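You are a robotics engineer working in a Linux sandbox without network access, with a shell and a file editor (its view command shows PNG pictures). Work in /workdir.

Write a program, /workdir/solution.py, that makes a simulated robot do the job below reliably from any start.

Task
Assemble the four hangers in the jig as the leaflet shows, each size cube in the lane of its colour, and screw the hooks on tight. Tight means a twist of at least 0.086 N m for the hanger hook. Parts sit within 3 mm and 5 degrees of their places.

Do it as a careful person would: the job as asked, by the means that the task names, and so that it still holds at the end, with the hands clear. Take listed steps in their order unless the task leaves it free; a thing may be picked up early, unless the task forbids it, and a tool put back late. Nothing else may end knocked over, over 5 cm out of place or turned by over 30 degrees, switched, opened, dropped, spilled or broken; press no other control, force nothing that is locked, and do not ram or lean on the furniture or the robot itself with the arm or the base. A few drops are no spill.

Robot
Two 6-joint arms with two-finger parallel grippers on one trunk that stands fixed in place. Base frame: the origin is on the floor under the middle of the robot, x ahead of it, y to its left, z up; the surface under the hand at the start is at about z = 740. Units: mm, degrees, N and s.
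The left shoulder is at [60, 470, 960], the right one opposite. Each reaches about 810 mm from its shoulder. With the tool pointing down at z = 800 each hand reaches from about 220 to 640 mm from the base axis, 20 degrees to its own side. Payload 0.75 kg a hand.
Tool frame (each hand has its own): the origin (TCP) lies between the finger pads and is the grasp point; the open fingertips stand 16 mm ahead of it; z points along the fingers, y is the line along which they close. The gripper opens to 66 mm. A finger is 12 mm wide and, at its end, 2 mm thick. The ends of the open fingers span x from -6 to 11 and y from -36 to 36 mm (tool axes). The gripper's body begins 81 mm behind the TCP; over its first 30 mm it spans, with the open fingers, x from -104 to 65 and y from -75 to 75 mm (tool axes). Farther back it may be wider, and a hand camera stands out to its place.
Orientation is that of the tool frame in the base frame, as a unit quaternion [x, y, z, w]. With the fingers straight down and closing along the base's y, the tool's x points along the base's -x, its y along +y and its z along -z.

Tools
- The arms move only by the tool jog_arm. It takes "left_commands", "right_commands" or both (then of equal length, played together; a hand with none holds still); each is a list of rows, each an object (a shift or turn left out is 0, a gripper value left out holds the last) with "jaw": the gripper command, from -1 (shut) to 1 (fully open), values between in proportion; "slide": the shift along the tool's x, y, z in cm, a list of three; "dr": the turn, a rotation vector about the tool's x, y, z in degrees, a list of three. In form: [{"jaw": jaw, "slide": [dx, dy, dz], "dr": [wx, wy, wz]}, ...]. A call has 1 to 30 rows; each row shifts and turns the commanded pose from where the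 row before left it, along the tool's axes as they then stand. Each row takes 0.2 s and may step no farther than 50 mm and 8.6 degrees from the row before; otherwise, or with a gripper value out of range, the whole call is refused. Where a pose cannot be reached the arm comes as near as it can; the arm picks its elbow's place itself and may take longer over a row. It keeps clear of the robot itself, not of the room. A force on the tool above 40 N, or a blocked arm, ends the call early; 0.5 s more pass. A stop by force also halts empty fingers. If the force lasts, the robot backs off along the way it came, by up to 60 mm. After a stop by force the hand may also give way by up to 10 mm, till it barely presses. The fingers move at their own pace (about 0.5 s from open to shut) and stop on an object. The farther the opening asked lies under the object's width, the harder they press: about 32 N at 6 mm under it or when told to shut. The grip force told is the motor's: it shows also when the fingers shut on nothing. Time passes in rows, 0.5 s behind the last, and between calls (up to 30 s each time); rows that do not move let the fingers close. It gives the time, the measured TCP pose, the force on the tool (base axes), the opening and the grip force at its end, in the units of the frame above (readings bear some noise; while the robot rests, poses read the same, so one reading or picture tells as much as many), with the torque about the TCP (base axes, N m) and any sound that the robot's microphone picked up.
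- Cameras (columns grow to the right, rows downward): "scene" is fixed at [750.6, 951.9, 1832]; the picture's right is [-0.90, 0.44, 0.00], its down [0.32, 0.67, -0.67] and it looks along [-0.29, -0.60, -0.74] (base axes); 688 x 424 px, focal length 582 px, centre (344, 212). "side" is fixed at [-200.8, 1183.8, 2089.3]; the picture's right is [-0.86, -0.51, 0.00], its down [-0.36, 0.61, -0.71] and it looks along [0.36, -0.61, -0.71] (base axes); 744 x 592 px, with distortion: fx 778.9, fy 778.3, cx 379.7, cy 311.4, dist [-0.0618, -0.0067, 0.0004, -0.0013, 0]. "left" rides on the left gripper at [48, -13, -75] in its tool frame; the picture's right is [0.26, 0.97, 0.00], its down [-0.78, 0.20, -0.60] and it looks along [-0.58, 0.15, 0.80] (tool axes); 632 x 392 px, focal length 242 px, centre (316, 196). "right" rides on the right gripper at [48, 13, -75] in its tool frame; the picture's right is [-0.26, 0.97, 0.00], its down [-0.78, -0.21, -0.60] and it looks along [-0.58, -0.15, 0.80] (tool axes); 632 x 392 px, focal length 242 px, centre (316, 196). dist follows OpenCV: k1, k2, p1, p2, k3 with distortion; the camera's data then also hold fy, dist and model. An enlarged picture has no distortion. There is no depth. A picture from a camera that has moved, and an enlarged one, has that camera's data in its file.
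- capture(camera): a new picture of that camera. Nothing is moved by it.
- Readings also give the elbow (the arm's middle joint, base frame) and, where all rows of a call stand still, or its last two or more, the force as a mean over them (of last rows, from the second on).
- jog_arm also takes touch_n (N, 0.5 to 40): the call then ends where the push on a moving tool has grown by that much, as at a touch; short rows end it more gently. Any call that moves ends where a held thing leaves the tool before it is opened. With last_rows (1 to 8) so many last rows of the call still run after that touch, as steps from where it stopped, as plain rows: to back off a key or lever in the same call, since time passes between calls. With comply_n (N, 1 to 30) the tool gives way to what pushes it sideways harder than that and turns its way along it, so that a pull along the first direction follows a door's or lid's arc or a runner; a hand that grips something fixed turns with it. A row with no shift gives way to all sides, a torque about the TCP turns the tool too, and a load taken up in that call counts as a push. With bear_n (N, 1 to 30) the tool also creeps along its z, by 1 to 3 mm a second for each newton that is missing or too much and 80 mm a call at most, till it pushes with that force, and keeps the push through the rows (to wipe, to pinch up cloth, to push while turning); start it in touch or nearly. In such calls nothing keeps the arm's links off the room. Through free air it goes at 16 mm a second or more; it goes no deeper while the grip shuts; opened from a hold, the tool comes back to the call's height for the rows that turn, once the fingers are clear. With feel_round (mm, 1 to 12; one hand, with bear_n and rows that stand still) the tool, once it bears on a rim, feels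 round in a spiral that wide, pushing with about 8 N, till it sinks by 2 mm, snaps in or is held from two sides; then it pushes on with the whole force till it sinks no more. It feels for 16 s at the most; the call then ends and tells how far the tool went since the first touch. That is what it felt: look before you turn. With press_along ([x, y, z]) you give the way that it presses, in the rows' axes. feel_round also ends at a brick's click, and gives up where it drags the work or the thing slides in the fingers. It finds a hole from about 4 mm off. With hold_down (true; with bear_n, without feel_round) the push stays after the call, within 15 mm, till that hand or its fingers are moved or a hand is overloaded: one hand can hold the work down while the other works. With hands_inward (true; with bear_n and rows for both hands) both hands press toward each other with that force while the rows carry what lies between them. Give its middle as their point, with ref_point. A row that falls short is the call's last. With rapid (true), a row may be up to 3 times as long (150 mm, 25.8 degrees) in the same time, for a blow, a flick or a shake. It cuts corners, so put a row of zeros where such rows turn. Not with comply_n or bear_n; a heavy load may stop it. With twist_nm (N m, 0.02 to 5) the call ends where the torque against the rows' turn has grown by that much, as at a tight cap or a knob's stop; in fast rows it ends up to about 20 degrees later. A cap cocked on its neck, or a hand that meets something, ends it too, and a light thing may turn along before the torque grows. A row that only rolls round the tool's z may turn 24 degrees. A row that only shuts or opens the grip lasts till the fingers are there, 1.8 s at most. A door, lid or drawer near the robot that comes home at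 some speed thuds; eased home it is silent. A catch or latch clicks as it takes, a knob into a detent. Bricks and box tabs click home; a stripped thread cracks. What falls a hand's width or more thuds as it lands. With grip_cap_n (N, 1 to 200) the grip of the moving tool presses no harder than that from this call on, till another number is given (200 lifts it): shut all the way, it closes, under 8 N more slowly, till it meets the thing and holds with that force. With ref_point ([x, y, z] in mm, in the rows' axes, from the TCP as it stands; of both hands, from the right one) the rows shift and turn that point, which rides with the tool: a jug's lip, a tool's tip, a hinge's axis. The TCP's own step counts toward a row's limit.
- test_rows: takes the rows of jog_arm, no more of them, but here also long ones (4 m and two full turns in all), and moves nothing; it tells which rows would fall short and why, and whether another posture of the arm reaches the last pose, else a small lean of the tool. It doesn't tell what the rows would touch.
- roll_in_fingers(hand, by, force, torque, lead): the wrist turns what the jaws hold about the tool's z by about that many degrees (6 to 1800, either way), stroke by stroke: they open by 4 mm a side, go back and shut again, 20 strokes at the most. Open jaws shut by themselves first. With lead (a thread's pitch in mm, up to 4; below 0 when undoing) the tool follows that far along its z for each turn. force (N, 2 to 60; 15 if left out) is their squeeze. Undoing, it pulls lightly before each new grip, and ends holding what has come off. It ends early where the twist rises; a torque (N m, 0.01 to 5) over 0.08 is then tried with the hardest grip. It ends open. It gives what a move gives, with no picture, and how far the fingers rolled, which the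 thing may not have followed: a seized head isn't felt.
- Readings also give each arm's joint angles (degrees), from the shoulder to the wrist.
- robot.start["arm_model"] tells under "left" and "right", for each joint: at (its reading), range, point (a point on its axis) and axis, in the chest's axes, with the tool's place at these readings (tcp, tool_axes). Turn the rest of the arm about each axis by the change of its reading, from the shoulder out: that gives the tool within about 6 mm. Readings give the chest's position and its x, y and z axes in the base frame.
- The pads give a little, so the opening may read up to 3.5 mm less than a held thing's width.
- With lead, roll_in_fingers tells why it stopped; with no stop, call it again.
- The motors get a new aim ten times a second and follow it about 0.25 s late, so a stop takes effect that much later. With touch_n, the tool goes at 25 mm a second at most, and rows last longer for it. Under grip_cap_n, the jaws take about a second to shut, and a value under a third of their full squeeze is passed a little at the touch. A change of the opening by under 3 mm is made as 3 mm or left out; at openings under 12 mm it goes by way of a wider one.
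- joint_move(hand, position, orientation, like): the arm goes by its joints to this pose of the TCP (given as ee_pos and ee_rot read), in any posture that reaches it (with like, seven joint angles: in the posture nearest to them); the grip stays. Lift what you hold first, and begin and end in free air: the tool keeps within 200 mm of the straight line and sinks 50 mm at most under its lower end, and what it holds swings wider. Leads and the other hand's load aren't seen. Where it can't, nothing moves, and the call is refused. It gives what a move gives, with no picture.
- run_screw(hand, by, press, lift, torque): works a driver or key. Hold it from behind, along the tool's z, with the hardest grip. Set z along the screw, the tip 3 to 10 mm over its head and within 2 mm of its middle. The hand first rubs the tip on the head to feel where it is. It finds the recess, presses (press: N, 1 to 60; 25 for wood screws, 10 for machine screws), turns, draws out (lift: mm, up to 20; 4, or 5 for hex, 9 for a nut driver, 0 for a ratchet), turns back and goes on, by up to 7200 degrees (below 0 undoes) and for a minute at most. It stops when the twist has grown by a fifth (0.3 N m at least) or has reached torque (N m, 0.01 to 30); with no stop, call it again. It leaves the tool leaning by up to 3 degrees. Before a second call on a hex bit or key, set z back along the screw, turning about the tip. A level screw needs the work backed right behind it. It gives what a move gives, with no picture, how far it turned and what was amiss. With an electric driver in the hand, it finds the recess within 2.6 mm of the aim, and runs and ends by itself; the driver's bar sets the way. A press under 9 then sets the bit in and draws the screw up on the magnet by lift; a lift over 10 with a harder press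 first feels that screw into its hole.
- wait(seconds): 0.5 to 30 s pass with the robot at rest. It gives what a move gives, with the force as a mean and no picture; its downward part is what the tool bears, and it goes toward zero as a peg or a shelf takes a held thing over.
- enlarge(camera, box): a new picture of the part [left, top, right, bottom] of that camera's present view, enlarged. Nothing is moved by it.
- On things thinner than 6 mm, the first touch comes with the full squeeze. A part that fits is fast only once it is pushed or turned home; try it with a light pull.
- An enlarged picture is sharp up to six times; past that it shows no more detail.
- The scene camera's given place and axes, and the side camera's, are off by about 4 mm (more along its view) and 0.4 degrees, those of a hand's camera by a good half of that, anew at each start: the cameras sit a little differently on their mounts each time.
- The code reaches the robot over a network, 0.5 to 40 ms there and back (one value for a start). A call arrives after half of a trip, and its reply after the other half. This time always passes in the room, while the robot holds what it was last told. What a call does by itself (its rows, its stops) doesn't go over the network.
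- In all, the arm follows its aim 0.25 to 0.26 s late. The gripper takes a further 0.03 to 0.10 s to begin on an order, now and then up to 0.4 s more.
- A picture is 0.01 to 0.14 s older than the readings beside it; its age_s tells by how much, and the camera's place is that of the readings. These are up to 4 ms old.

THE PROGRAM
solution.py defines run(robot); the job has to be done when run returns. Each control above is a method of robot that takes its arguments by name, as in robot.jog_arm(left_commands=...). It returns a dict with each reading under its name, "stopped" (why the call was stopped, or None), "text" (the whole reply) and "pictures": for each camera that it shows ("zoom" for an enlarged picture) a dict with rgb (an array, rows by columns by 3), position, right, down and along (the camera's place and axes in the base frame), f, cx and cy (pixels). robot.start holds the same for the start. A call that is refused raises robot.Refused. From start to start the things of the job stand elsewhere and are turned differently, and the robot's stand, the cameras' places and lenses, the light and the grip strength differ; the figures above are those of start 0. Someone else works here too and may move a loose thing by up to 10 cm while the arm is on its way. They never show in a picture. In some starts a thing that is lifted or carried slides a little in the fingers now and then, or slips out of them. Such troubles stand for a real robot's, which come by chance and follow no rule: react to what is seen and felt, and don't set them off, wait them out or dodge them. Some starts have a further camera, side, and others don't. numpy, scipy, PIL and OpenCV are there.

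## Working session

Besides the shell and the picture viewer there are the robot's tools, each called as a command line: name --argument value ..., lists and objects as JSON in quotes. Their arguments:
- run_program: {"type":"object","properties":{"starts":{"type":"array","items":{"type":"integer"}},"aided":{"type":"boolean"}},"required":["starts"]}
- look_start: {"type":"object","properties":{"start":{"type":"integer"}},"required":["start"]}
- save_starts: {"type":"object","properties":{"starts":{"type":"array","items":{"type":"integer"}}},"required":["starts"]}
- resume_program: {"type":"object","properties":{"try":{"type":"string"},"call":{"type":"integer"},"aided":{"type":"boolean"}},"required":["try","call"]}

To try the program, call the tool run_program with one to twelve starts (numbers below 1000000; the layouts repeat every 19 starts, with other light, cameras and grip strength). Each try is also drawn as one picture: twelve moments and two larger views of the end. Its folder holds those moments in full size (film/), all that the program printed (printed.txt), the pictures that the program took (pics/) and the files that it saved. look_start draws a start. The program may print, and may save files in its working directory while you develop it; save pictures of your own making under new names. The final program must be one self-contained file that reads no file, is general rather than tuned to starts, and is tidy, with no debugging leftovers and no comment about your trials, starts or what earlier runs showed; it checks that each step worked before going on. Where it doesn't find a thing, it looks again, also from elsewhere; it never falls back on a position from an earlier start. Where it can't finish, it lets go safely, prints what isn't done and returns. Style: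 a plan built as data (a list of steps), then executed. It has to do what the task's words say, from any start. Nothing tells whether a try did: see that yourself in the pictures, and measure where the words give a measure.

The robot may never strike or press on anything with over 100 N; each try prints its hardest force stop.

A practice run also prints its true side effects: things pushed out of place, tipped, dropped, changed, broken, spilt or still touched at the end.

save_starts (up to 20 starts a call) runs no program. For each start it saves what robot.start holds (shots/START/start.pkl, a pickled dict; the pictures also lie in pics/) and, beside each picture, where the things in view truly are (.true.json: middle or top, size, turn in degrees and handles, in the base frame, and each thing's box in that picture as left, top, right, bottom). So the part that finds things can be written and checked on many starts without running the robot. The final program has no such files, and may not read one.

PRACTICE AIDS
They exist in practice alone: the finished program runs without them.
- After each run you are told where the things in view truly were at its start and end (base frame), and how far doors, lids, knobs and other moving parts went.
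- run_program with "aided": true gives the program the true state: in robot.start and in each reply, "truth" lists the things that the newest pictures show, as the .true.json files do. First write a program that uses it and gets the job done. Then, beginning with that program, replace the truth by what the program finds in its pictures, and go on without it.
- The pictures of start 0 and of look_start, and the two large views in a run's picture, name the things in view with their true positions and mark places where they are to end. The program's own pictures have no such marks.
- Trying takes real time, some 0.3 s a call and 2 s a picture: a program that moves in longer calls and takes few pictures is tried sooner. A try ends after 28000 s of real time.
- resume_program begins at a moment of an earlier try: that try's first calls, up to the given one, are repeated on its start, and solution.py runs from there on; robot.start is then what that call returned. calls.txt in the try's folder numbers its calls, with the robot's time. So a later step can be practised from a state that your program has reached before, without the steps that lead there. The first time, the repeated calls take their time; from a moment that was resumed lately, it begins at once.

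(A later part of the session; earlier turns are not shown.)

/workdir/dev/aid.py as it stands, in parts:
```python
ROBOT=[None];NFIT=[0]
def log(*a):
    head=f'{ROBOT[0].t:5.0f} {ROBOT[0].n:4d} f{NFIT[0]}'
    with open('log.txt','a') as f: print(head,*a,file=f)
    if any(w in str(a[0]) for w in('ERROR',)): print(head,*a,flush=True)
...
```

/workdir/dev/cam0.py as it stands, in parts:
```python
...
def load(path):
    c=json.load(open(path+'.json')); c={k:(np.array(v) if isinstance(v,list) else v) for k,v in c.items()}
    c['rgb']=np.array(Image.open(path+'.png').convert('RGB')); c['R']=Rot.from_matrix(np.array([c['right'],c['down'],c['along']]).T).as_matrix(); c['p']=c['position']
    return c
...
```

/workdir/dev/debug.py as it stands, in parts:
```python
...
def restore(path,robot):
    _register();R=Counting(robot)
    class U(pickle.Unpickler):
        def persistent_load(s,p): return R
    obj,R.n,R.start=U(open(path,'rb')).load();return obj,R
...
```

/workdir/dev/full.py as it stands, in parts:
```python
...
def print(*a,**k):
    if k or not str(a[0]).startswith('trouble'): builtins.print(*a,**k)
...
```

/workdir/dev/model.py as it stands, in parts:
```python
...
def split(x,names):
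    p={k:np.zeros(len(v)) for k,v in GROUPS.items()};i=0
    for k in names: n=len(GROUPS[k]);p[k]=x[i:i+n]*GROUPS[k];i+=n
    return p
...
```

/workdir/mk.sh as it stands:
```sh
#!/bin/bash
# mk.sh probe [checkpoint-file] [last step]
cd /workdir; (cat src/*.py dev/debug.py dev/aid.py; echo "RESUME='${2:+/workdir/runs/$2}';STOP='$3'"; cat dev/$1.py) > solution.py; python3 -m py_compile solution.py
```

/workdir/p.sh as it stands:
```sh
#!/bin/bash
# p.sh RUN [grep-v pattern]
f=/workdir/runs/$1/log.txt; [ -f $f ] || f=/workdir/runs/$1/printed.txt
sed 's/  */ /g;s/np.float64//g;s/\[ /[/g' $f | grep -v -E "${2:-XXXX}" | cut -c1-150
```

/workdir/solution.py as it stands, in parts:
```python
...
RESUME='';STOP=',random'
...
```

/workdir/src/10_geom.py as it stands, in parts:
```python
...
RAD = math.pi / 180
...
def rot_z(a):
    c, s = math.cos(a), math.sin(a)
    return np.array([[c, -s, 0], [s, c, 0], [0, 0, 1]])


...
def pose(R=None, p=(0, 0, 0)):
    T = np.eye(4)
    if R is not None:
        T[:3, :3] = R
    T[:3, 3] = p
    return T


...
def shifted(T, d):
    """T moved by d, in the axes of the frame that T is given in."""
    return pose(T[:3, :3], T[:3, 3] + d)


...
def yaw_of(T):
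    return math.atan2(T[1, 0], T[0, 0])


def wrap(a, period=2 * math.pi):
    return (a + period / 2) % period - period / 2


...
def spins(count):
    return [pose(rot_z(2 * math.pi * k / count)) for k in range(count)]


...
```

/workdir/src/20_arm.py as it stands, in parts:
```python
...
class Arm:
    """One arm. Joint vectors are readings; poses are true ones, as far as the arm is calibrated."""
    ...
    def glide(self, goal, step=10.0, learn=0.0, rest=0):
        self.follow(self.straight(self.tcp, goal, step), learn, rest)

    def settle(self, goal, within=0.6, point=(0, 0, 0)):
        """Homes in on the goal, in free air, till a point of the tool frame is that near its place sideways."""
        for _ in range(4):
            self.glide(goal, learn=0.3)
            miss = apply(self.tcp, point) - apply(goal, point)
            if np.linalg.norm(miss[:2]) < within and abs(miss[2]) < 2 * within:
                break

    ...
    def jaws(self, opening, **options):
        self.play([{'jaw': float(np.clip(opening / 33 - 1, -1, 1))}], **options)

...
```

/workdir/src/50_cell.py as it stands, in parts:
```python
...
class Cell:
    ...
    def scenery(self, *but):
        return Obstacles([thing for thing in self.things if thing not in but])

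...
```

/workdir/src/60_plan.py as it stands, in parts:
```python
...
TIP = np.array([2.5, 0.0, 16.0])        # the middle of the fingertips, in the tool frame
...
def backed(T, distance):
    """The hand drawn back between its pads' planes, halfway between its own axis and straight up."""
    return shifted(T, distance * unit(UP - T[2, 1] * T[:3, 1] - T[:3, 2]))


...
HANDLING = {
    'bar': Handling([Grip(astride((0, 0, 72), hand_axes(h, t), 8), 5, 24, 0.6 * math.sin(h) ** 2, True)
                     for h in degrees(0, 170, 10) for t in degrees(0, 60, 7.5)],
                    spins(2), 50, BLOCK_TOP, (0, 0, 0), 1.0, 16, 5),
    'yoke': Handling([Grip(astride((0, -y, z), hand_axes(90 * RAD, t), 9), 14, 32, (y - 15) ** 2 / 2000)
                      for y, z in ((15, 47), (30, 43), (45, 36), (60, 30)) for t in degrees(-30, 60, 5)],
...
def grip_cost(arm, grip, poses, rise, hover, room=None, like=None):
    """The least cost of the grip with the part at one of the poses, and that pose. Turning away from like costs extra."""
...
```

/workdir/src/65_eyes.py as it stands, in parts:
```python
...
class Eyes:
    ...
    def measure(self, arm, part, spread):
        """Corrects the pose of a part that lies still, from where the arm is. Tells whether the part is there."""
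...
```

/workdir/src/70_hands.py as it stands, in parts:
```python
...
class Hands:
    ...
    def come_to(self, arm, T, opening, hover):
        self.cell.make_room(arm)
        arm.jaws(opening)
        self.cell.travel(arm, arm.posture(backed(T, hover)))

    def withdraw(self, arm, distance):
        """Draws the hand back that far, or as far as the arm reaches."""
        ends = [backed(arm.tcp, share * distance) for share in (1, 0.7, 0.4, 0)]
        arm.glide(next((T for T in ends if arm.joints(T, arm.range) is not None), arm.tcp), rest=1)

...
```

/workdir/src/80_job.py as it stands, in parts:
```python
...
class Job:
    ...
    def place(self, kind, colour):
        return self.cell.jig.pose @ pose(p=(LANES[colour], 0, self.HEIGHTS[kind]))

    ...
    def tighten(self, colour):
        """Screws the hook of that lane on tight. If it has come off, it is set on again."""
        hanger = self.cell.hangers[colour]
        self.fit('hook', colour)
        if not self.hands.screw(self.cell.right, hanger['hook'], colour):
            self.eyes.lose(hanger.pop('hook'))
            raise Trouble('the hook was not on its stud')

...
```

```bash
cd /workdir; for s in 95 97 108 111; do echo == $s; ./p.sh 042_start$s | grep -E "cube (red|yellow|green|blue):|measure cube|cube under|^\[(cube|screw)|hold cube" | cut -c1-130 | tail -48 | grep -E "cube under|measure cube|^\[|cube [a-z]*:" ; done | head -150
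```

```text
== 95
 950 717 f422 measure cube [0.46 0.14 -0.09] [0.13 -0.05 -0.17] 0.82 121 
[cube_blue_t2 call 742 t 988 cpu 169]
 1001 748 f444 cube blue: left from [438.42 136.29 760.65] to [374.02 -54.47 774.2 ] ground tilt 30 30 cost 5.19 ROUGH [-0.8 -0.61
 1017 752 f445 measure cube [0.3 0.06 -0.83] [-3.84 3.47 -0.11] 0.87 136 
 1019 754 f446 measure cube [-0.37 -0.48 -1.34] [-2.3 1.4 0.36] 0.84 138 
[cube_blue_t3 call 781 t 1065 cpu 184]
 1080 787 f466 cube blue: left from [437.05 136.61 760.16] to [374.02 -54.47 774.2 ] ground tilt 15 16 cost 3.86 ROUGH [-1.02 -0.8
 1096 791 f467 measure cube [-0.31 0.24 -0. ] [0.03 0.05 0.36] 0.02 139 
[cube_blue_t4 call 813 t 1131 cpu 198]
 1144 819 f488 cube blue: left from [363.92 135.79 760.47] to [374.02 -54.47 774.2 ] ground tilt 19 20 cost 3.44 
 1168 823 f489 measure cube [-0.53 -0.3 -1.43] [-0.37 1.64 0.94] 0.87 158 
 1170 825 f490 measure cube [0.27 -0.24 -0.09] [0.04 -0.12 0.29] 0.85 157 
 1190 840 f499 measure cube [-0.53 -0.78 -0.93] [0.14 -0.56 -0.65] 0.89 159 
 1190 840 f499 cube blue: right from [373.49 -55.25 774.31] to [558.94 -31.78 844.2 ] place tilt 40 40 cost 1.86 
 1202 844 f500 measure cube [0.05 -0.16 -0.52] [0.09 0.26 0.16] 0.89 165 
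 1204 846 f501 measure cube [-0.07 -0.35 -0.17] [-0.2 0.28 -0.49] 0.87 155 
 1230 869 f515 measure cube [0.8 0.97 -0.35] [-0.5 -0.59 -0.27] 0.86 150 
[cube_blue call 869 t 1230 cpu 215]
 1230 869 f515 cube green: left from [388.85 312.15 760.01] to [489.01 -35.01 844.2 ] place tilt 35 35 cost 1.76 
 1239 873 f516 measure cube [-0.15 -0.1 -0.74] [0.25 -0.05 -0.13] 0.77 142 
 1242 875 f517 measure cube [-0.02 0.08 -0.92] [0. 0.15 0.49] 0.74 140 
 1273 900 f531 measure cube [0.29 -0.3 -0.62] [-0.33 -0.22 -0.34] 0.78 142 
 1273 900 f531 cube green: right from [489.31 -35.31 843.58] to [489.01 -35.01 844.2 ] place tilt 40 50 cost 2.2 
 1284 904 f532 measure cube [0.89 0.12 -0.09] [-0. -0.02 -0.45] 0.87 149 
[cube_green_t0 call 906 t 1286 cpu 218]
[cube_green call 911 t 1293 cpu 219]
 1293 911 f536 cube yellow: left from [394.44 382.45 760.01] to [418.94 -38.36 844.2 ] place tilt 20 20 cost 1.58 
 1302 915 f537 measure cube [0.21 -0.32 -0.07] [0.28 0.19 -0.36] 0.84 137 
 1304 917 f538 measure cube [0.09 0.41 -0.24] [0.09 0.31 0.13] 0.81 139 
 1334 944 f552 measure cube [0.49 -0.37 -0.5 ] [0.24 0.32 0.47] 0.88 137 
[cube_yellow call 944 t 1334 cpu 222]
 1365 965 f565 cube under [1.33 1.44 -0.33] [-0.05 -0. 0.61] 0.76 363
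[screw_blue call 1059 t 1499 cpu 228]
 1527 1081 f587 cube under [0.3 -0.03 -0.42] [-0.15 0.03 -0.2 ] 0.87 283
[screw_green call 1168 t 1661 cpu 236]
 1685 1188 f609 cube under [0.1 -0.39 0.27] [-0.5 -0.22 0.61] 0.71 337
[screw_yellow call 1275 t 1813 cpu 243]
== 97
 732 537 f301 measure cube [0.02 -1.99 -2.53] [0.92 2.44 0.52] 0.72 145 
 732 537 f301 cube green: right from [282.78 -19.65 748.41] to [482.16 -91.66 844.2 ] place tilt 2 5 cost 1.5 
 744 541 f302 measure cube [0.56 -1.79 -0.99] [-0.16 0.12 -0.12] 0.73 151 
 746 543 f303 measure cube [0.55 -0.36 0.11] [-0.04 -0.01 -0.24] 0.73 154 
 772 566 f317 measure cube [0.78 0.17 -0.3 ] [-0.47 -0.31 0.45] 0.78 152 
 772 566 f317 cube green: right from [482.94 -91.48 843.9 ] to [482.16 -91.66 844.2 ] place tilt 45 45 cost 2.17 
 778 569 f318 measure cube [-0.33 3.25 0.07] [0.03 -0.14 -0.44] 0.81 144 
[cube_green_t0 call 571 t 780 cpu 93]
[cube_green call 576 t 788 cpu 94]
 788 576 f322 cube yellow: left from [427.64 433.48 748.01] to [472.94 220.62 760. ] ground tilt 0 0 cost 3.63 ROUGH [0. 0. -7.] 1
 804 580 f323 measure cube [-0.03 -0.17 0.1 ] [0. -0.03 -0.15] 0.77 150 
 806 582 f324 measure cube [-0. 0.22 -0.07] [0.03 -0.09 0.12] 0.69 143 
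 825 599 f333 measure cube [-0.33 -0.06 -0.41] [0.01 -0.11 -0.01] 0.81 150 
 825 599 f333 cube yellow: left from [472.61 220.55 760.02] to [482.4 -21.63 844.2 ] place tilt 30 30 cost 1.72 
 829 602 f334 measure cube [0.22 -0.18 -0.27] [-0.05 0. -0.19] 0.84 140 
 831 604 f335 measure cube [0.07 -0.11 0.25] [-0.01 0.01 0.14] 0.84 140 
 856 626 f349 measure cube [0.95 0.18 -1.01] [-0.09 0.08 -0.11] 0.86 139 
[cube_yellow call 626 t 856 cpu 102]
 856 626 f349 cube red: left from [348.97 447.66 748.03] to [482.73 48.37 844.2 ] place tilt 15 15 cost 1.55 
 863 629 f350 measure cube [0.84 0.5 -1.68] [0.27 -0.07 -0.78] 0.79 139 
 865 631 f351 measure cube [-0.45 0.46 -0.71] [0.06 0.12 0.39] 0.7 143 
[cube_red_t0 call 637 t 873 cpu 103]
[cube_red_t1 call 662 t 918 cpu 109]
 931 668 f373 cube red: left from [497.75 275.95 760.43] to [482.46 48.23 844.2 ] place tilt 13 15 cost 1.54 
 942 672 f374 measure cube [-0.23 0.45 -0.39] [0.68 0.28 0.05] 0.86 139 
 944 674 f375 measure cube [-0.54 0.44 -1.35] [1.9 -0.02 -0.52] 0.8 140 
 972 701 f389 measure cube [-0.42 0.86 -1.45] [0.11 1.07 0.05] 0.84 142 
[cube_red call 701 t 972 cpu 113]
 1002 721 f402 cube under [0.34 -3.64 -0. ] [0.08 0.2 0.02] 0.69 351
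[screw_red call 817 t 1150 cpu 119]
 1178 839 f424 cube under [-0.01 -1.56 0.1 ] [-0.03 0.07 -0.01] 0.86 217
[screw_yellow call 945 t 1333 cpu 127]
 1731 1156 f517 cube under [0.52 -0.06 -1.78] [-0.52 0.06 1.45] 0.75 238
[screw_green call 1252 t 1874 cpu 208]
== 108
 1031 743 f409 measure cube [1.43 1.16 -0.66] [-0.78 -0.23 0.11] 0.84 148 
[cube_blue call 743 t 1031 cpu 170]
 1031 743 f409 cube green: left from [360.74 340.81 760.02] to [330.19 54.09 748. ] ground tilt 0 0 cost 3.13 
 1048 747 f410 measure cube [0.82 -0.91 -0.73] [0.07 0. 0.16] 0.68 149 
 1050 749 f411 measure cube [0.14 -0.01 -0.24] [-0. 0.01 -0.04] 0.67 152 
 1069 767 f420 measure cube [-0.52 1.13 -1.08] [1.22 1.71 1.02] 0.7 150 
 1069 767 f420 cube green: right from [329.67 55.23 748.41] to [539.84 -74.86 844.2 ] place tilt 24 25 cost 1.62 
 1081 771 f421 measure cube [1.34 0.46 -2.43] [-0.33 -0.09 -0.28] 0.77 159 
 1083 773 f422 measure cube [0.83 -0.32 -0.55] [-0.22 -0.08 0.24] 0.82 123 
 1110 797 f436 measure cube [0.64 0.95 -1.1 ] [0.03 0.27 -0.45] 0.87 149 
[cube_green call 797 t 1110 cpu 182]
 1110 797 f436 cube yellow: left from [374.11 189.18 760.02] to [470.08 -69.08 844.2 ] place tilt 45 45 cost 2.19 
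 1121 801 f437 measure cube [1.44 1.21 -0.27] [0.09 0.02 0.7 ] 0.73 158 
 1123 803 f438 measure cube [0.22 0.04 -0.09] [0. 0.03 -0.73] 0.68 152 
[cube_yellow_t0 call 811 t 1132 cpu 183]
[cube_yellow_t1 call 836 t 1173 cpu 188]
 1187 842 f458 cube yellow: left from [375.5 173.37 760.23] to [470. -69.3 844.2] place tilt 45 45 cost 2.16 
 1200 846 f459 measure cube [0.96 0.68 -0.73] [2.58 -0.15 1.38] 0.78 160 
 1202 848 f460 measure cube [0.36 0.34 -0.05] [-0.4 0. -0.06] 0.66 151 
 1231 871 f474 measure cube [0.83 -1.95 0.15] [0.89 -0.47 -0.44] 0.81 146 
[cube_yellow call 871 t 1231 cpu 192]
 1231 871 f474 cube red: left from [390.73 327.72 760.01] to [400.24 -63.49 844.2 ] place tilt 25 25 cost 1.64 
 1236 874 f475 measure cube [0.94 -1.38 -0.73] [0. -0.06 0.14] 0.87 159 
 1239 876 f476 measure cube [0.14 -0.23 0.02] [0. -0.03 -0.15] 0.83 157 
 1264 898 f490 measure cube [1.25 -2.03 0.02] [-0.26 -0.06 0.91] 0.88 145 
[cube_red call 898 t 1264 cpu 195]
 1294 919 f503 cube under [0.95 1.63 0.03] [-0.16 0.02 0.83] 0.7 339
[screw_blue call 1008 t 1424 cpu 201]
 1467 1040 f531 cube under [-0.27 0.96 1.18] [-0. -0.29 -0.67] 0.87 216
[screw_green call 1138 t 1617 cpu 211]
 1642 1157 f553 cube under [0.72 -0.49 -0.36] [0.16 0.2 -1.24] 0.85 241
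[screw_yellow call 1246 t 1778 cpu 219]
 1876 1309 f595 cube under [0.52 0.47 -0.39] [0.21 -0.04 0.68] 0.81 331
[screw_red call 1402 t 2018 cpu 238]
== 111
 1248 909 f515 cube green: right from [285.37 4.69 748.25] to [509.51 -114.59 844.2 ] place tilt 4 5 cost 1.5 
 1259 913 f516 measure cube [-0.37 0.91 -0.43] [-0.05 -0.11 -0.53] 0.76 145 
 1262 915 f517 measure cube [-0.06 0.24 -0.57] [-0.04 -0.13 0.06] 0.74 147 
 1292 940 f531 measure cube [0.96 2.3 -1.57] [0.97 -0.19 -0.03] 0.83 145 
 1292 940 f531 cube green: right from [510.47 -112.29 842.63] to [286. 4.95 748. ] ground tilt 6 5 cost 7.51 
 1325 945 f532 measure cube [-0.38 -0.77 -0.21] [-0.16 -0.14 0.06] 0.77 146 
 1328 947 f533 measure cube [-0.13 -0.37 -0.22] [-0.05 0.06 0.05] 0.78 134 
[cube_green_t0 call 949 t 1330 cpu 242]
 1346 957 f539 cube green: right from [509.96 -113.43 842.21] to [286. 4.95 748. ] ground tilt 5 5 cost 7.51 
 1368 960 f540 measure cube [0.98 0.33 0.53] [-0.27 0.17 0.26] 0.81 153 
[cube_green_t1 call 962 t 1370 cpu 262]
 1375 967 f544 cube green: right from [510.94 -113.1 842.74] to [509.36 -113.92 844.2 ] place tilt 45 45 cost 2.17 
 1384 970 f545 measure cube [-1.09 1.18 -0.18] [-0.05 0.07 -0.5 ] 0.76 148 
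[cube_green_t2 call 972 t 1386 cpu 264]
[cube_green call 977 t 1395 cpu 266]
 1395 977 f549 cube yellow: left from [356.36 359.76 748.01] to [439.22 -114.13 844.2 ] place tilt 40 40 cost 2.81 
 1405 981 f550 measure cube [-0.31 -0.1 -0.87] [0.15 0.06 -0.03] 0.83 145 
 1407 983 f551 measure cube [-0.15 0.03 0.28] [0.01 -0.03 -0.07] 0.69 145 
 1436 1006 f565 measure cube [1.22 -1.1 -0.66] [-0.67 0.02 0.56] 0.88 144 
[cube_yellow call 1006 t 1436 cpu 268]
 1436 1006 f565 cube red: left from [344.15 198.38 760.02] to [369.22 -114.51 844.2 ] place tilt 30 30 cost 1.81 
 1443 1009 f566 measure cube [0.34 0.51 -1.58] [0.24 -0.04 0.02] 0.85 138 
 1445 1011 f567 measure cube [0.17 0.11 -0.11] [0.24 -0.28 -0.32] 0.83 140 
[cube_red_t0 call 1017 t 1452 cpu 269]
[cube_red_t1 call 1042 t 1493 cpu 276]
 1510 1050 f589 cube red: left from [346.71 191.73 760.59] to [369.16 -115.18 844.2 ] place tilt 28 30 cost 1.8 
 1521 1054 f590 measure cube [0.04 0.12 -0.92] [2.32 1.8 -0.06] 0.89 137 
 1523 1056 f591 measure cube [-0.31 0.38 -0.71] [1.46 -0.71 0.1 ] 0.87 138 
 1554 1081 f605 measure cube [1.11 -0.89 -0.1 ] [-2.59 -0.73 0.73] 0.87 139 
[cube_red call 1081 t 1554 cpu 281]
 1585 1104 f618 cube under [-0.8 -2.18 -2.41] [-0.41 0.05 0.03] 0.75 263
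[screw_blue call 1194 t 1724 cpu 288]
 1770 1224 f646 cube under [-0.66 -1.58 -1.25] [-0.18 -0.07 -0.1 ] 0.79 233
[screw_green call 1313 t 1921 cpu 299]
 1946 1333 f668 cube under [-0.86 0.01 -1.16] [-0.05 -0.04 0.37] 0.74 332
[screw_yellow call 1418 t 2074 cpu 306]
 2391 1589 f756 cube under [-0.93 -0.61 -0.29] [-0.02 -0.01 0.35] 0.76 351
[screw_red call 1674 t 2525 cpu 355]
```

```bash
cd /workdir; ls runs/042_start108 | grep -v -E "^fit_|^ck_" ; cat dev/aid.py dev/debug.py; ls runs/042_start108/pics | tail -5; ls runs/042_start108/film | head -20
```

```text
calls.txt
film
film.png
fits.pkl
log.txt
moves.txt
pics
printed.txt
scouts.pkl
solution.py

ROBOT=[None];NFIT=[0]
def log(*a):
    head=f'{ROBOT[0].t:5.0f} {ROBOT[0].n:4d} f{NFIT[0]}'
    with open('log.txt','a') as f: print(head,*a,file=f)
    if any(w in str(a[0]) for w in('ERROR',)): print(head,*a,flush=True)
def scene(robot,P,k=6,cam='scene'):
    c=robot.start['pictures'].get(cam)
    if c is None: return
    X=np.array(P)-c['position'];u=c['cx']+c['f']*(X@c['right'])/(X@c['along']);w=c['cy']+c['f']*(X@c['down'])/(X@c['along'])
    H,W=c['rgb'].shape[:2]
    try: robot.enlarge(camera=cam,box=[u-W/2/k,w-H/2/k,u+W/2/k,w+H/2/k])
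    except Exception as e: pass
_track=track
def track(sights,pieces,spread,tries=48):
    f=_track(sights,pieces,spread,tries);NFIT[0]+=1
    def png(v):
        if not hasattr(v,'file'): v.file=f'v{NFIT[0]}_{id(v)%100000}.png';cv2.imwrite('fit_'+v.file,v.rgb.astype(np.uint8),[cv2.IMWRITE_PNG_COMPRESSION,1])
        return v.file
    P=lambda ps:[(p.corners,p.radius,p.paint) for p in ps]
    rec=dict(n=NFIT[0],who=sys._getframe(1).f_code.co_name,pieces=P(pieces),spread=spread,nudge=f.nudge,share=f.share,call=ROBOT[0].n,
        sights=[dict(file=png(s.view),f=s.view.f,c=s.view.centre+.5,cam=s.view.pose,fingers=(s.view.fingers.pose,P(s.view.fingers.pieces)),pose=s.pose.copy(),label=type(s)!=Sight,
                     screens=[(t.kind,t.pose.copy(),None if t.pieces is SHAPES.get(t.kind) else P(t.pieces)) for t in s.screens]) for s in sights])
    with open('fits.pkl','ab') as o: pickle.dump(rec,o)
    return f
_play=Arm.play
def _logged(s,rows,**o):
    t=ROBOT[0].t
    try: _play(s,rows,**o)
    finally:
        with open('moves.txt','a') as f: print(f'{ROBOT[0].n:4d} {s.side[0]} {sys._getframe(2).f_code.co_name[:7]:7s} n{len(rows):2d} dt{ROBOT[0].t-t:4.1f} q',(s.q/RAD).round(1),'miss',((s.q-s.wish)/RAD).round(2),'mm',(s.tcp[:3,3]-s.tool(s.wish)[:3,3]).round(1),'F',s.force,file=f)
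Arm.play=_logged
_lookd=look
def look(arm,target=None,span=None):
    v=_lookd(arm,target,span)
    if sys._getframe(1).f_code.co_name=='scout':
        with open('scouts.pkl','ab') as o: pickle.dump(dict(call=ROBOT[0].n,rgb=v.rgb.astype(np.uint8),f=v.f,c=v.centre+.5,pose=v.pose,tcp=arm.tcp,opening=arm.opening),o)
    return v

# ---- dev only
import pickle,sys,types,os,time
def _register():
    m=types.ModuleType('<run_path>');m.__dict__.update(globals());sys.modules['<run_path>']=m
class Counting:
    def __init__(s,robot,n=0): s._r=robot;s.n=n;s.start=robot.start;s.Refused=robot.Refused;s.t=0;s.last=None
    def __getattr__(s,k):
        f=getattr(s._r,k)
        def g(**kw):
            s.n+=1;r=f(**kw);s.t=r.get('t',s.t);s.last=r;return r
        return g
class _P(pickle.Pickler):
    def persistent_id(s,o): return 'robot' if isinstance(o,Counting) else None
def checkpoint(name,obj,robot):
    _register()
    with open(f'ck_{name}.pkl','wb') as f: _P(f).dump((obj,robot.n,robot.start))
    with open('log.txt','a') as f: print(f'[{name} call {robot.n} t {robot.t:.0f} cpu {time.process_time():.0f}]',file=f)
def restore(path,robot):
    _register();R=Counting(robot)
    class U(pickle.Unpickler):
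        def persistent_load(s,p): return R
    obj,R.n,R.start=U(open(path,'rb')).load();return obj,R
np.set_printoptions(precision=2,suppress=True,linewidth=200)
977_right.png
997_zoom.json
997_zoom.png
998_right.json
998_right.png
00_0s.png
01_60s.png
02_111s.png
03_192s.png
04_305s.png
05_478s.png
06_731s.png
07_961s.png
08_1187s.png
09_1388s.png
10_1708s.png
11_2023s.png
```

```bash
cd /workdir; ./p.sh 042_start108 | grep -E "stroke|tighten|turns|fork|measure hook|screw_" | head -80
```

```text
 1276 903 f492 measure hook [-0.45 -0.41 0.82] [-0.05 0.16 -0.84] 0.74 418 
 1280 906 f494 measure hook [0.52 0.07 -0.25] [-0.05 0.18 -0.18] 0.7 426 
 1315 943 f510 measure hook [0.14 1.57 0.39] [0.02 0.38 0.01] 0.7 433 
 1319 947 f512 measure hook [0.35 1.58 0.19] [0.08 0.44 -1.04] 0.72 506 
 1319 947 f512 fork 0.12 35 35 31
 1419 1004 f512 stroke 12 False 73 0.17 4.2 [1.4 1.8 -0.7]
 1420 1005 f512 tighten 80 0.07 6.6
 1421 1006 f512 tighten 86 0.28 6.2
 1424 1008 f512 turns 6.14866904003497 twist 0.2842166734952403
[screw_blue call 1008 t 1424 cpu 201]
 1431 1012 f514 measure hook [-0.44 -0.46 -0.38] [-0.06 -0. 1.43] 0.71 497 FLIP
 1447 1023 f520 measure hook [-0.02 -0.05 -0.39] [-0.2 -0.19 0.8 ] 0.71 499 
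 1450 1026 f522 measure hook [0.4 -0. 1.12] [-0.15 -0.05 -1.57] 0.79 627 
 1484 1059 f538 measure hook [-0.45 0.94 -0.98] [-0.51 0.02 0.07] 0.73 476 
 1495 1064 f540 measure hook [-0.15 1.01 -0.27] [-0.15 -0.11 -0.08] 0.71 449 
 1495 1064 f540 fork 0.04 39 20 -48
 1601 1128 f540 stroke 13 True 91 0.01 4.8 [1.3 1.2 0.4]
 1608 1132 f540 stroke 14 False 3 -0.01 5.7 [1.2 0.3 0.2]
 1609 1133 f540 tighten 10 -0.02 5.7
 1610 1134 f540 tighten 17 0.0 4.0
 1612 1135 f540 tighten 24 0.08 5.5
 1613 1136 f540 tighten 29 0.39 5.3
 1617 1138 f540 turns 7.206815492311085 twist 0.39246983459635276
[screw_green call 1138 t 1617 cpu 211]
 1623 1142 f542 measure hook [0.4 -0.07 -0.13] [0.01 0.15 0.03] 0.72 488 
 1626 1145 f544 measure hook [0.01 -0.23 -0.12] [-0.18 0.23 -0.03] 0.77 587 
 1659 1176 f560 measure hook [-0.1 0.3 -0.74] [-0.49 -0.14 -0.36] 0.74 500 
 1670 1181 f562 measure hook [0.1 0.54 0.32] [-0.27 -0.07 0.14] 0.74 477 
 1670 1181 f562 fork 0.2 29 30 -60
 1766 1238 f562 stroke 12 False 20 0.01 10.8 [-0.5 0. -0.2]
 1767 1239 f562 tighten 26 -0.04 5.9
 1769 1240 f562 tighten 34 -0.06 5.7
 1771 1241 f562 tighten 40 0.08 5.5
 1772 1242 f562 tighten 47 0.11 6.6
 1774 1243 f562 tighten 53 0.22 7.7
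 1775 1244 f562 tighten 60 0.35 8.4
 1778 1246 f562 turns 6.259078026552067 twist 0.3486191627328668
[screw_yellow call 1246 t 1778 cpu 219]
 1784 1250 f564 measure hook [0.9 0.19 -0.55] [0.25 0.09 -0.83] 0.68 463 
 1788 1253 f566 measure hook [-0.02 0.02 1.36] [-0.41 0. 0.71] 0.71 542 
 1856 1294 f584 measure hook [0.49 0.09 -0.44] [0.26 -0.1 -1.43] 0.69 466 
 1859 1297 f586 measure hook [-0.02 -0.24 0.86] [-0.17 -0.28 1.39] 0.75 543 
 1893 1327 f602 measure hook [0.09 0.13 1.02] [-0.27 0.13 0.44] 0.71 468 
 1897 1331 f604 measure hook [0.3 0.44 -0.15] [-0.02 0.24 0.6 ] 0.75 513 
 1897 1331 f604 fork 0.25 35 30 43
 2010 1397 f604 stroke 13 False 115 0.19 3.1 [0.5 -0.7 -1.9]
 2012 1398 f604 tighten 122 0.04 4.8
 2013 1399 f604 tighten 129 0.07 6.2
 2015 1400 f604 tighten 135 0.32 7.7
 2018 1402 f604 turns 6.675481774652585 twist 0.31770270642531395
[screw_red call 1402 t 2018 cpu 238]
```

```bash
cd /workdir; grep -E "^\[" runs/042_start108/log.txt | tail -12; python3 - <<'P'
import json,glob
f=sorted(glob.glob('/workdir/shots/3/pics/*scene*.true.json')+glob.glob('/workdir/shots/3/*scene*.true.json'))
print(f)
d=json.load(open(f[0]))
print(json.dumps(d)[:2500])
P
ls -t runs/042_start108/pics | head -4; tail -3 runs/042_start108/calls.txt
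```

```text
[cube_red call 898 t 1264 cpu 195]
[hook_blue call 943 t 1315 cpu 200]
[screw_blue call 1008 t 1424 cpu 201]
[hook_green_t0 call 1014 t 1434 cpu 203]
[hook_green call 1059 t 1484 cpu 210]
[screw_green call 1138 t 1617 cpu 211]
[hook_yellow call 1176 t 1659 cpu 218]
[screw_yellow call 1246 t 1778 cpu 219]
[hook_red_t0 call 1260 t 1797 cpu 222]
[hook_red_t1 call 1285 t 1840 cpu 229]
[hook_red call 1327 t 1893 cpu 236]
[screw_red call 1402 t 2018 cpu 238]
['/workdir/shots/3/pics/000_scene.true.json']
{"time_s": 0.0, "things": [{"name": "hanger jig", "centre": [465.0, -20.0, 771.0], "size": [270.0, 256.0, 38.0], "yaw": -90.0, "tilt": 0, "foot_top_z": [752.0, 790.0], "box": [240, 117, 383, 214]}, {"name": "hanger bar", "centre": [435.0, 283.0, 799.0], "size": [250.0, 14.0, 94.0], "yaw": -90.0, "tilt": 0, "foot_top_z": [752.0, 846.0], "box": [265, 218, 312, 325]}, {"name": "hanger yoke", "centre": [435.0, -323.0, 781.0], "size": [250.0, 14.0, 58.0], "yaw": -90.0, "tilt": 0, "foot_top_z": [752.0, 810.0], "box": [344, 73, 367, 122]}, {"name": "red size cube", "centre": [299.0, 451.0, 748.0], "size": [16.0, 16.0, 16.0], "yaw": -131.0, "tilt": 0, "foot_top_z": [740.0, 756.0], "box": [340, 357, 354, 374]}, {"name": "hanger bar", "centre": [490.0, 283.0, 799.0], "size": [250.0, 14.0, 94.0], "yaw": -90.0, "tilt": 0, "foot_top_z": [752.0, 846.0], "box": [233, 214, 285, 320]}, {"name": "hanger yoke", "centre": [490.0, -323.0, 781.0], "size": [250.0, 14.0, 58.0], "yaw": -90.0, "tilt": 0, "foot_top_z": [752.0, 810.0], "box": [322, 71, 348, 120]}, {"name": "yellow size cube", "centre": [356.0, 475.0, 748.0], "size": [16.0, 16.0, 16.0], "yaw": -117.0, "tilt": 0, "foot_top_z": [740.0, 756.0], "box": [299, 364, 314, 382]}, {"name": "hanger bar", "centre": [545.0, 283.0, 799.0],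 "size": [250.0, 14.0, 94.0], "yaw": -90.0, "tilt": 0, "foot_top_z": [752.0, 846.0], "box": [201, 211, 258, 314]}, {"name": "hanger yoke", "centre": [545.0, -323.0, 781.0], "size": [250.0, 14.0, 58.0], "yaw": -90.0, "tilt": 0, "foot_top_z": [752.0, 810.0], "box": [300, 69, 328, 117]}, {"name": "green size cube", "centre": [287.0, 287.0, 748.0], "size": [16.0, 16.0, 16.0], "yaw": 88.0, "tilt": 90, "foot_top_z": [740.0, 756.0], "box": [367, 279, 378, 292]}, {"name": "hanger bar", "centre": [600.0, 283.0, 799.0], "size": [250.0, 14.0, 94.0], "yaw": -90.0, "tilt": 0, "foot_top_z": [752.0, 846.0], "box": [170, 207, 232, 309]}, {"name": "hanger yoke", "centre": [600.0, -323.0, 781.0], "size": [250.0, 14.0, 58.0], "yaw": -90.0, "tilt": 0, "foot_top_z": [752.0, 810.0]}, {"name": "blue size cube", "centre": [281.0, 396.0, 748.0], "size": [16.0, 16.0, 16.0], "yaw": 84.0, "tilt": 90, "foot_top_z": [740.0, 756.0], "box": [359, 330, 371, 345]}, {"name": "hanger hook", "centre": [355.0, -225.0, 789.0], "size": [44.0, 13.0, 75.0], "yaw": 0.0, "tilt": 0, "foot_top_z": [752.0, 827.0], "box": [372, 96, 390, 124]}, {"name": "hanger hook", "centre": [355.0, -293.0, 789.0], "size": [44.0, 13.0, 75.0], "yaw": 0.0, "til
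000_left.json
000_left.png
000_right.json
000_right.png
1401 2017.7 s jog_arm
1402 2023.1 s jog_arm
1403 2023.1 s enlarge
```

```bash
cd /workdir; cat > dev/probe11.py <<'P'
def run(robot):
    (job,done),robot=restore(RESUME,robot);ROBOT[0]=robot
    def tr(tag):
        r=robot.last
        if 'truth' not in r: r=robot.capture(camera='scene')
        T=r['truth'];T=T['things'] if isinstance(T,dict) else T
        log(tag,[(t['name'].split()[0] if 'cube' in t['name'] else t['name'].split()[1],t['centre'],t['yaw'],t['tilt']) for t in T if t['name'].startswith(STOP) or 'jig' in t['name'] or 'hook' in t['name'] and t['centre'][2]>850])
    sp=Arm.spin
    def spin(s,a,**o):
        r=sp(s,a,**o);tr(f'spin {sum(a)/RAD:.0f} {s.twist:.2f}');return r
    Arm.spin=spin
    job.tighten(STOP)
    tr('end')
P
./mk.sh probe11 042_start108/ck_hook_blue.pkl blue
```

```text
(no output)
```

resume_program --try "042_start108" --call 943 --aided true

```text
start 108: the program ran to its end; ended at 1448 s after 78 calls; force stops 0; side effects: none; picture: runs/043_start108/film.png
truly, at the start (base frame, mm): hanger jig middle [515.0, -70.0, 771.0], turned -90.0 degrees; hanger bar middle [485.0, 233.0, 799.0], turned -90.0 degrees; hanger yoke middle [485.0, -373.0, 781.0], turned -90.0 degrees; red size cube middle [391.0, 325.0, 760.0], turned -179.0 degrees; hanger bar middle [540.0, 233.0, 799.0], turned -90.0 degrees; hanger yoke middle [540.0, -373.0, 781.0], turned -90.0 degrees; yellow size cube middle [374.0, 188.0, 760.0], turned 113.0 degrees; hanger bar middle [595.0, 233.0, 799.0], turned -90.0 degrees; hanger yoke middle [595.0, -373.0, 781.0], turned -90.0 degrees; green size cube middle [361.0, 338.0, 760.0], turned 83.0 degrees; hanger bar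 middle [650.0, 233.0, 799.0], turned -90.0 degrees; hanger yoke middle [650.0, -373.0, 781.0], turned -90.0 degrees; blue size cube middle [409.0, 427.0, 748.0], turned -164.0 degrees; hanger hook middle [405.0, -275.0, 789.0], turned 0.0 degrees; hanger hook middle [405.0, -343.0, 789.0], turned 0.0 degrees; hanger hook middle [405.0, -411.0, 789.0], turned 0.0 degrees
truly, at the end (base frame, mm): hanger jig middle [503.0, -74.0, 771.0], turned -95.0 degrees; hanger bar middle [399.0, -66.0, 813.0], turned -95.0 degrees; hanger yoke middle [538.0, -77.0, 807.0], turned -94.0 degrees; red size cube middle [399.0, -66.0, 844.0], turned 176.0 degrees; hanger bar middle [469.0, -72.0, 813.0], turned -95.0 degrees; hanger yoke middle [469.0, -71.0, 807.0], turned -95.0 degrees; yellow size cube middle [468.0, -73.0, 844.0], turned -6.0 degrees; hanger bar middle [538.0, -77.0, 813.0], turned -95.0 degrees; hanger yoke middle [608.0, -83.0, 807.0], turned -95.0 degrees; green size cube middle [538.0, -76.0, 844.0], turned 85.0 degrees; hanger bar middle [608.0, -82.0, 813.0], turned -95.0 degrees; hanger yoke middle [399.0, -66.0, 807.0], turned -95.0 degrees; blue size cube middle [608.0, -82.0, 844.0], turned 175.0 degrees; hanger hook middle [608.0, -83.0, 889.0], turned -36.0 degrees; hanger hook middle [405.0, -343.0, 789.0], turned 0.0 degrees; hanger hook middle [405.0, -411.0, 789.0], turned 0.0 degrees
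```

```bash
cd /workdir; ./p.sh 043_start108 | sed "s/'//g;s/\.0//g" | tail -22 | cut -c1-150
```

```text
 1403 995 f2 spin 180 -02 [(jig, [503, -74, 771], -95, 0), (blue, [608, -82, 844], 173, 0), (hook, [608, -83, 891], -52.
 1406 997 f2 spin -180 -01 [(jig, [503, -74, 771], -95, 0), (blue, [608, -82, 844], 173, 0), (hook, [608, -83, 891], -52
 1410 999 f2 spin 181 00 [(jig, [503, -74, 771], -95, 0), (blue, [608, -82, 844], 173, 0), (hook, [608, -83, 891], -52
 1413 1001 f2 spin -180 01 [(jig, [503, -74, 771], -95, 0), (blue, [608, -82, 844], 173, 0), (hook, [608, -83, 891], -52
 1418 1004 f2 spin 181 07 [(jig, [503, -74, 771], -95, 0), (blue, [608, -82, 844], 175, 1), (hook, [606, -82, 890], 136.
 1422 1006 f2 spin -180 -01 [(jig, [503, -74, 771], -95, 0), (blue, [608, -82, 844], 175, 0), (hook, [607, -82, 890], 13
 1426 1008 f2 spin 181 -01 [(jig, [503, -74, 771], -95, 0), (blue, [606, -82, 844], 174, 2), (hook, [604, -82, 890], -42
 1426 1008 f2 stroke 13 True 91 -01 4.8 [-1.7 -1.3 -0.3]
 1429 1010 f2 spin -180 02 [(jig, [503, -74, 771], -95, 0), (blue, [608, -82, 844], 174, 0), (hook, [608, -82, 890], -43
 1433 1012 f2 spin 180 02 [(jig, [503, -74, 771], -95, 0), (blue, [606, -82, 844], 175, 1), (hook, [605, -82, 890], 134.
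 1433 1012 f2 stroke 14 True 91 02 4.8 [-0.1 -1.6 -0.1]
 1437 1014 f2 spin -180 00 [(jig, [503, -74, 771], -95, 0), (blue, [608, -82, 844], 175, 0), (hook, [608, -82, 889], 134
 1441 1016 f2 spin 181 01 [(jig, [503, -74, 771], -95, 0), (blue, [607, -82, 844], 175, 1), (hook, [606, -82, 889], -29.
 1441 1016 f2 stroke 15 False 72 01 5.9 [-1.3 -2.7 -0.4]
 1442 1017 f2 spin 7 -04 [(jig, [503, -74, 771], -95, 0), (blue, [606, -82, 844], 175, 1), (hook, [605, -82, 889], -31
 1442 1017 f2 tighten 80 -04 4.4
 1444 1018 f2 spin 7 06 [(jig, [503, -74, 771], -95, 0), (blue, [606, -82, 844], 175, 1), (hook, [606, -82, 889], -31,
 1444 1018 f2 tighten 86 06 5.7
 1445 1019 f2 spin 7 0.30 [(jig, [503, -74, 771], -95, 0), (blue, [607, -82, 844], 174, 1), (hook, [607, -83, 889], -36,
 1445 1019 f2 tighten 91 0.3 4.4
 1448 1021 f2 turns 7.660533367387444 twist 0.2955587260324396
 1448 1021 f2 end [(jig, [503, -74, 771], -95, 0), (blue, [608, -82, 844], 175, 0), (hook, [608, -83, 889], -36, 0)]
```

```bash
cd /workdir; ./p.sh 043_start108 | sed "s/'//g;s/\.0\([],]\)/\1/g" | sed 's/\[(jig, [^)]*), //' | cut -c1-130 | head -34;  ./p.sh 042_start108 | grep -n -B3 -A12 "hook_blue call" | cut -c1-120 | head -30
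```

```text
 1320 947 f2 measure hook [0.18 1.37 0.34] [-0.15 0.37 -0.53] 0.72 508 
 1320 947 f2 fork 0.12 35 35 30
 1326 953 f2 spin 60 0.02 (blue, [607, -80, 849], 176, 1), (hook, [608, -80, 899], -47,
 1330 955 f2 spin -180 0.02 (blue, [608, -83, 844], 174, 0), (hook, [608, -82, 894], -47.
 1334 957 f2 spin 180 0.02 (blue, [609, -81, 847], 173, 2), (hook, [610, -80, 896], 136.0
 1337 959 f2 spin -180 -0.01 (blue, [609, -81, 844], 173, 0), (hook, [608, -82, 893], 136
 1341 961 f2 spin 181 0.02 (blue, [611, -80, 847], 173, 2), (hook, [612, -80, 896], -50.0
 1345 963 f2 spin -180 0.03 (blue, [609, -82, 844], 173, 0), (hook, [608, -82, 893], -50.
 1348 965 f2 spin 181 -0.02 (blue, [610, -80, 847], 173, 2), (hook, [611, -79, 896], 134.
 1352 967 f2 spin -180 -0.02 (blue, [608, -82, 844], 174, 0), (hook, [608, -82, 893], 134
 1357 970 f2 spin 181 0.02 (blue, [606, -82, 844], 173, 1), (hook, [606, -82, 892], -41.0
 1360 972 f2 spin -180 -0.05 (blue, [607, -82, 844], 173, 0), (hook, [608, -82, 892], -41
 1364 974 f2 spin 180 -0.01 (blue, [607, -82, 844], 173, 0), (hook, [607, -82, 892], 134.
 1368 976 f2 spin -180 0.00 (blue, [607, -82, 844], 173, 0), (hook, [607, -82, 892], 134.
 1372 978 f2 spin 180 0.01 (blue, [606, -83, 844], 175, 1), (hook, [606, -82, 891], -48.0
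 1375 980 f2 spin -180 0.02 (blue, [607, -83, 844], 175, 0), (hook, [608, -82, 891], -48.
 1379 982 f2 spin 180 -0.01 (blue, [606, -82, 844], 175, 1), (hook, [607, -82, 891], 133.
 1382 984 f2 spin -180 0.01 (blue, [607, -82, 844], 175, 0), (hook, [608, -82, 891], 133.
 1388 987 f2 spin 180 0.05 (blue, [610, -79, 848], 175, 3), (hook, [612, -78, 895], -31.0
 1391 989 f2 spin -180 0.03 (blue, [608, -81, 844], 175, 0), (hook, [608, -82, 891], -31.
 1395 991 f2 spin 180 -0.04 (blue, [609, -82, 844], 174, 0), (hook, [608, -82, 891], -33.
 1399 993 f2 spin -180 -0.02 (blue, [608, -82, 844], 173, 0), (hook, [608, -83, 891], -52
 1403 995 f2 spin 180 -0.02 (blue, [608, -82, 844], 173, 0), (hook, [608, -83, 891], -52.
 1406 997 f2 spin -180 -0.01 (blue, [608, -82, 844], 173, 0), (hook, [608, -83, 891], -52
 1410 999 f2 spin 181 0.00 (blue, [608, -82, 844], 173, 0), (hook, [608, -83, 891], -52.0
 1413 1001 f2 spin -180 0.01 (blue, [608, -82, 844], 173, 0), (hook, [608, -83, 891], -52
 1418 1004 f2 spin 181 0.07 (blue, [608, -82, 844], 175, 1), (hook, [606, -82, 890], 136.
 1422 1006 f2 spin -180 -0.01 (blue, [608, -82, 844], 175, 0), (hook, [607, -82, 890], 13
 1426 1008 f2 spin 181 -0.01 (blue, [606, -82, 844], 174, 2), (hook, [604, -82, 890], -42
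 1426 1008 f2 stroke 13 True 91 -0.01 4.8 [-1.7 -1.3 -0.3]
 1429 1010 f2 spin -180 0.02 (blue, [608, -82, 844], 174, 0), (hook, [608, -82, 890], -43
 1433 1012 f2 spin 180 0.02 (blue, [606, -82, 844], 175, 1), (hook, [605, -82, 890], 134.
 1433 1012 f2 stroke 14 True 91 0.02 4.8 [-0.1 -1.6 -0.1]
 1437 1014 f2 spin -180 0.00 (blue, [608, -82, 844], 175, 0), (hook, [608, -82, 889], 134
461- 1309 937 f508 peck [0.25 0.5 ] [0.19 -0.04] [2.11 0.03 -2.81] [-1.6 -1.2 3.5]
462- 1310 938 f508 down -3.8 [2.86 -0.22 0.37] [-4.2 -3.6 3.7]
463- 1315 943 f510 measure hook [0.14 1.57 0.39] [0.02 0.38 0.01] 0.7 433 
464:[hook_blue call 943 t 1315 cpu 200]
465- 1319 947 f512 measure hook [0.35 1.58 0.19] [0.08 0.44 -1.04] 0.72 506 
466- 1319 947 f512 fork 0.12 35 35 31
467- 1419 1004 f512 stroke 12 False 73 0.17 4.2 [1.4 1.8 -0.7]
468- 1420 1005 f512 tighten 80 0.07 6.6
469- 1421 1006 f512 tighten 86 0.28 6.2
470- 1424 1008 f512 turns 6.14866904003497 twist 0.2842166734952403
471-[screw_blue call 1008 t 1424 cpu 201]
472- 1424 1008 f512 hook green: right from [406.92 -340.45 752.01] to [539.75 -75.12 852.2 ] place tilt 25 25 cost 1.66 
473- 1431 1012 f514 measure hook [-0.44 -0.46 -0.38] [-0.06 -0. 1.43] 0.71 497 FLIP
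474- 1434 1013 f514 TROUBLE the hook lies another way round
475-[hook_green_t0 call 1014 t 1434 cpu 203]
476- 1435 1015 f514 tour 33 0.38 [442.47 -172.38 1042.01]
```

```bash
cd /workdir; cat > dev/probe11.py <<'P'
def run(robot):
    (job,done),robot=restore(RESUME,robot);ROBOT[0]=robot
    def tr(tag):
        r=robot.last
        if 'truth' not in r: r=robot.capture(camera='scene')
        T=r['truth'];T=T['things'] if isinstance(T,dict) else T
        log(tag,[(t['name'].split()[0] if 'cube' in t['name'] else t['name'].split()[1],t['centre'],t['yaw'],t['tilt']) for t in T if t['name'].startswith(STOP) or 'jig' in t['name'] or 'hook' in t['name'] and t['centre'][2]>850])
    C=job.cell;H=job.hands;cube=C.hangers[STOP]['cube'];room=C.scenery(cube)
    for off in (0,9,-9,0):
        goal=cube.pose=job.place('cube',STOP)
        opts=[(*grip_cost(arm,g,[goal@pose(rot_z(off*RAD))@A for A in spins(4)],0,50,room),arm,g) for arm in C.arms for g in HANDLING['cube'].grips]
        cost,P,arm,g=min(opts,key=lambda o:o[0]);T=P@g.pose
        log(off,cost,arm.side,T[:3,2])
        H.come_to(arm,T,27,50);tr('came')
        job.eyes.measure(arm,cube,(2,2,1,.5,.5,8))
        T=shifted(T,cube.place-goal[:3,3])
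        arm.glide(backed(T,14),learn=.5,rest=1);arm.settle(T,.7,TIP);tr('astride')
        arm.jaws(0);tr(f'shut {arm.opening} {arm.moment}');arm.jaws(27);tr('open');H.withdraw(arm,50)
        job.eyes.measure(arm,cube,(2,2,1,.5,.5,8));log('yaw',wrap(yaw_of(cube.pose)-yaw_of(C.jig.pose),math.pi/2)/RAD)
P
./mk.sh probe11 042_start108/ck_screw_blue.pkl blue
```

```text
(no output)
```

resume_program --try "042_start108" --call 1008 --aided true

```text
start 108: the program crashed; ended at 1427 s after 1 calls; force stops 0; side effects: none; picture: runs/044_start108/film.png
truly, at the start (base frame, mm): hanger jig middle [515.0, -70.0, 771.0], turned -90.0 degrees; hanger bar middle [485.0, 233.0, 799.0], turned -90.0 degrees; hanger yoke middle [485.0, -373.0, 781.0], turned -90.0 degrees; red size cube middle [391.0, 325.0, 760.0], turned -179.0 degrees; hanger bar middle [540.0, 233.0, 799.0], turned -90.0 degrees; hanger yoke middle [540.0, -373.0, 781.0], turned -90.0 degrees; yellow size cube middle [374.0, 188.0, 760.0], turned 113.0 degrees; hanger bar middle [595.0, 233.0, 799.0], turned -90.0 degrees; hanger yoke middle [595.0, -373.0, 781.0], turned -90.0 degrees; green size cube middle [361.0, 338.0, 760.0], turned 83.0 degrees; hanger bar middle [650.0, 233.0, 799.0], turned -90.0 degrees; hanger yoke middle [650.0, -373.0, 781.0], turned -90.0 degrees; blue size cube middle [409.0, 427.0, 748.0], turned -164.0 degrees; hanger hook middle [405.0, -275.0, 789.0], turned 0.0 degrees; hanger hook middle [405.0, -343.0, 789.0], turned 0.0 degrees; hanger hook middle [405.0, -411.0, 789.0], turned 0.0 degrees
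truly, at the end (base frame, mm): hanger jig middle [503.0, -74.0, 771.0], turned -95.0 degrees; hanger bar middle [399.0, -66.0, 813.0], turned -95.0 degrees; hanger yoke middle [538.0, -76.0, 807.0], turned -94.0 degrees; red size cube middle [399.0, -66.0, 844.0], turned 176.0 degrees; hanger bar middle [469.0, -72.0, 813.0], turned -95.0 degrees; hanger yoke middle [469.0, -71.0, 807.0], turned -95.0 degrees; yellow size cube middle [468.0, -72.0, 844.0], turned -6.0 degrees; hanger bar middle [538.0, -77.0, 813.0], turned -95.0 degrees; hanger yoke middle [608.0, -82.0, 807.0], turned -95.0 degrees; green size cube middle [538.0, -76.0, 844.0], turned 85.0 degrees; hanger bar middle [608.0, -82.0, 813.0], turned -95.0 degrees; hanger yoke middle [399.0, -66.0, 807.0], turned -95.0 degrees; blue size cube middle [608.0, -82.0, 844.0], turned 168.0 degrees; hanger hook middle [608.0, -82.0, 889.0], turned -27.0 degrees; hanger hook middle [405.0, -343.0, 789.0], turned 0.0 degrees; hanger hook middle [405.0, -411.0, 789.0], turned 0.0 degrees
Traceback (most recent call last):
  File "solution.py", line 2535, in run
    H.come_to(arm,T,27,50);tr('came')
    ~~~~~~~~~^^^^^^^^^^^^^
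  File "solution.py", line 1943, in come_to
    self.cell.travel(arm, arm.posture(backed(T, hover)))
    ~~~~~~~~~~~~~~~~^^^^^^^^^^^^^^^^^^^^^^^^^^^^^^^^^^^^
  File "solution.py", line 1244, in travel
    arm.travel(self.route(arm, goal))
               ~~~~~~~~~~^^^^^^^^^^^
  File "solution.py", line 1241, in route
    raise Trouble(f'no clear way for the {arm.side} arm')
<run_path>.Trouble: no clear way for the right arm
```

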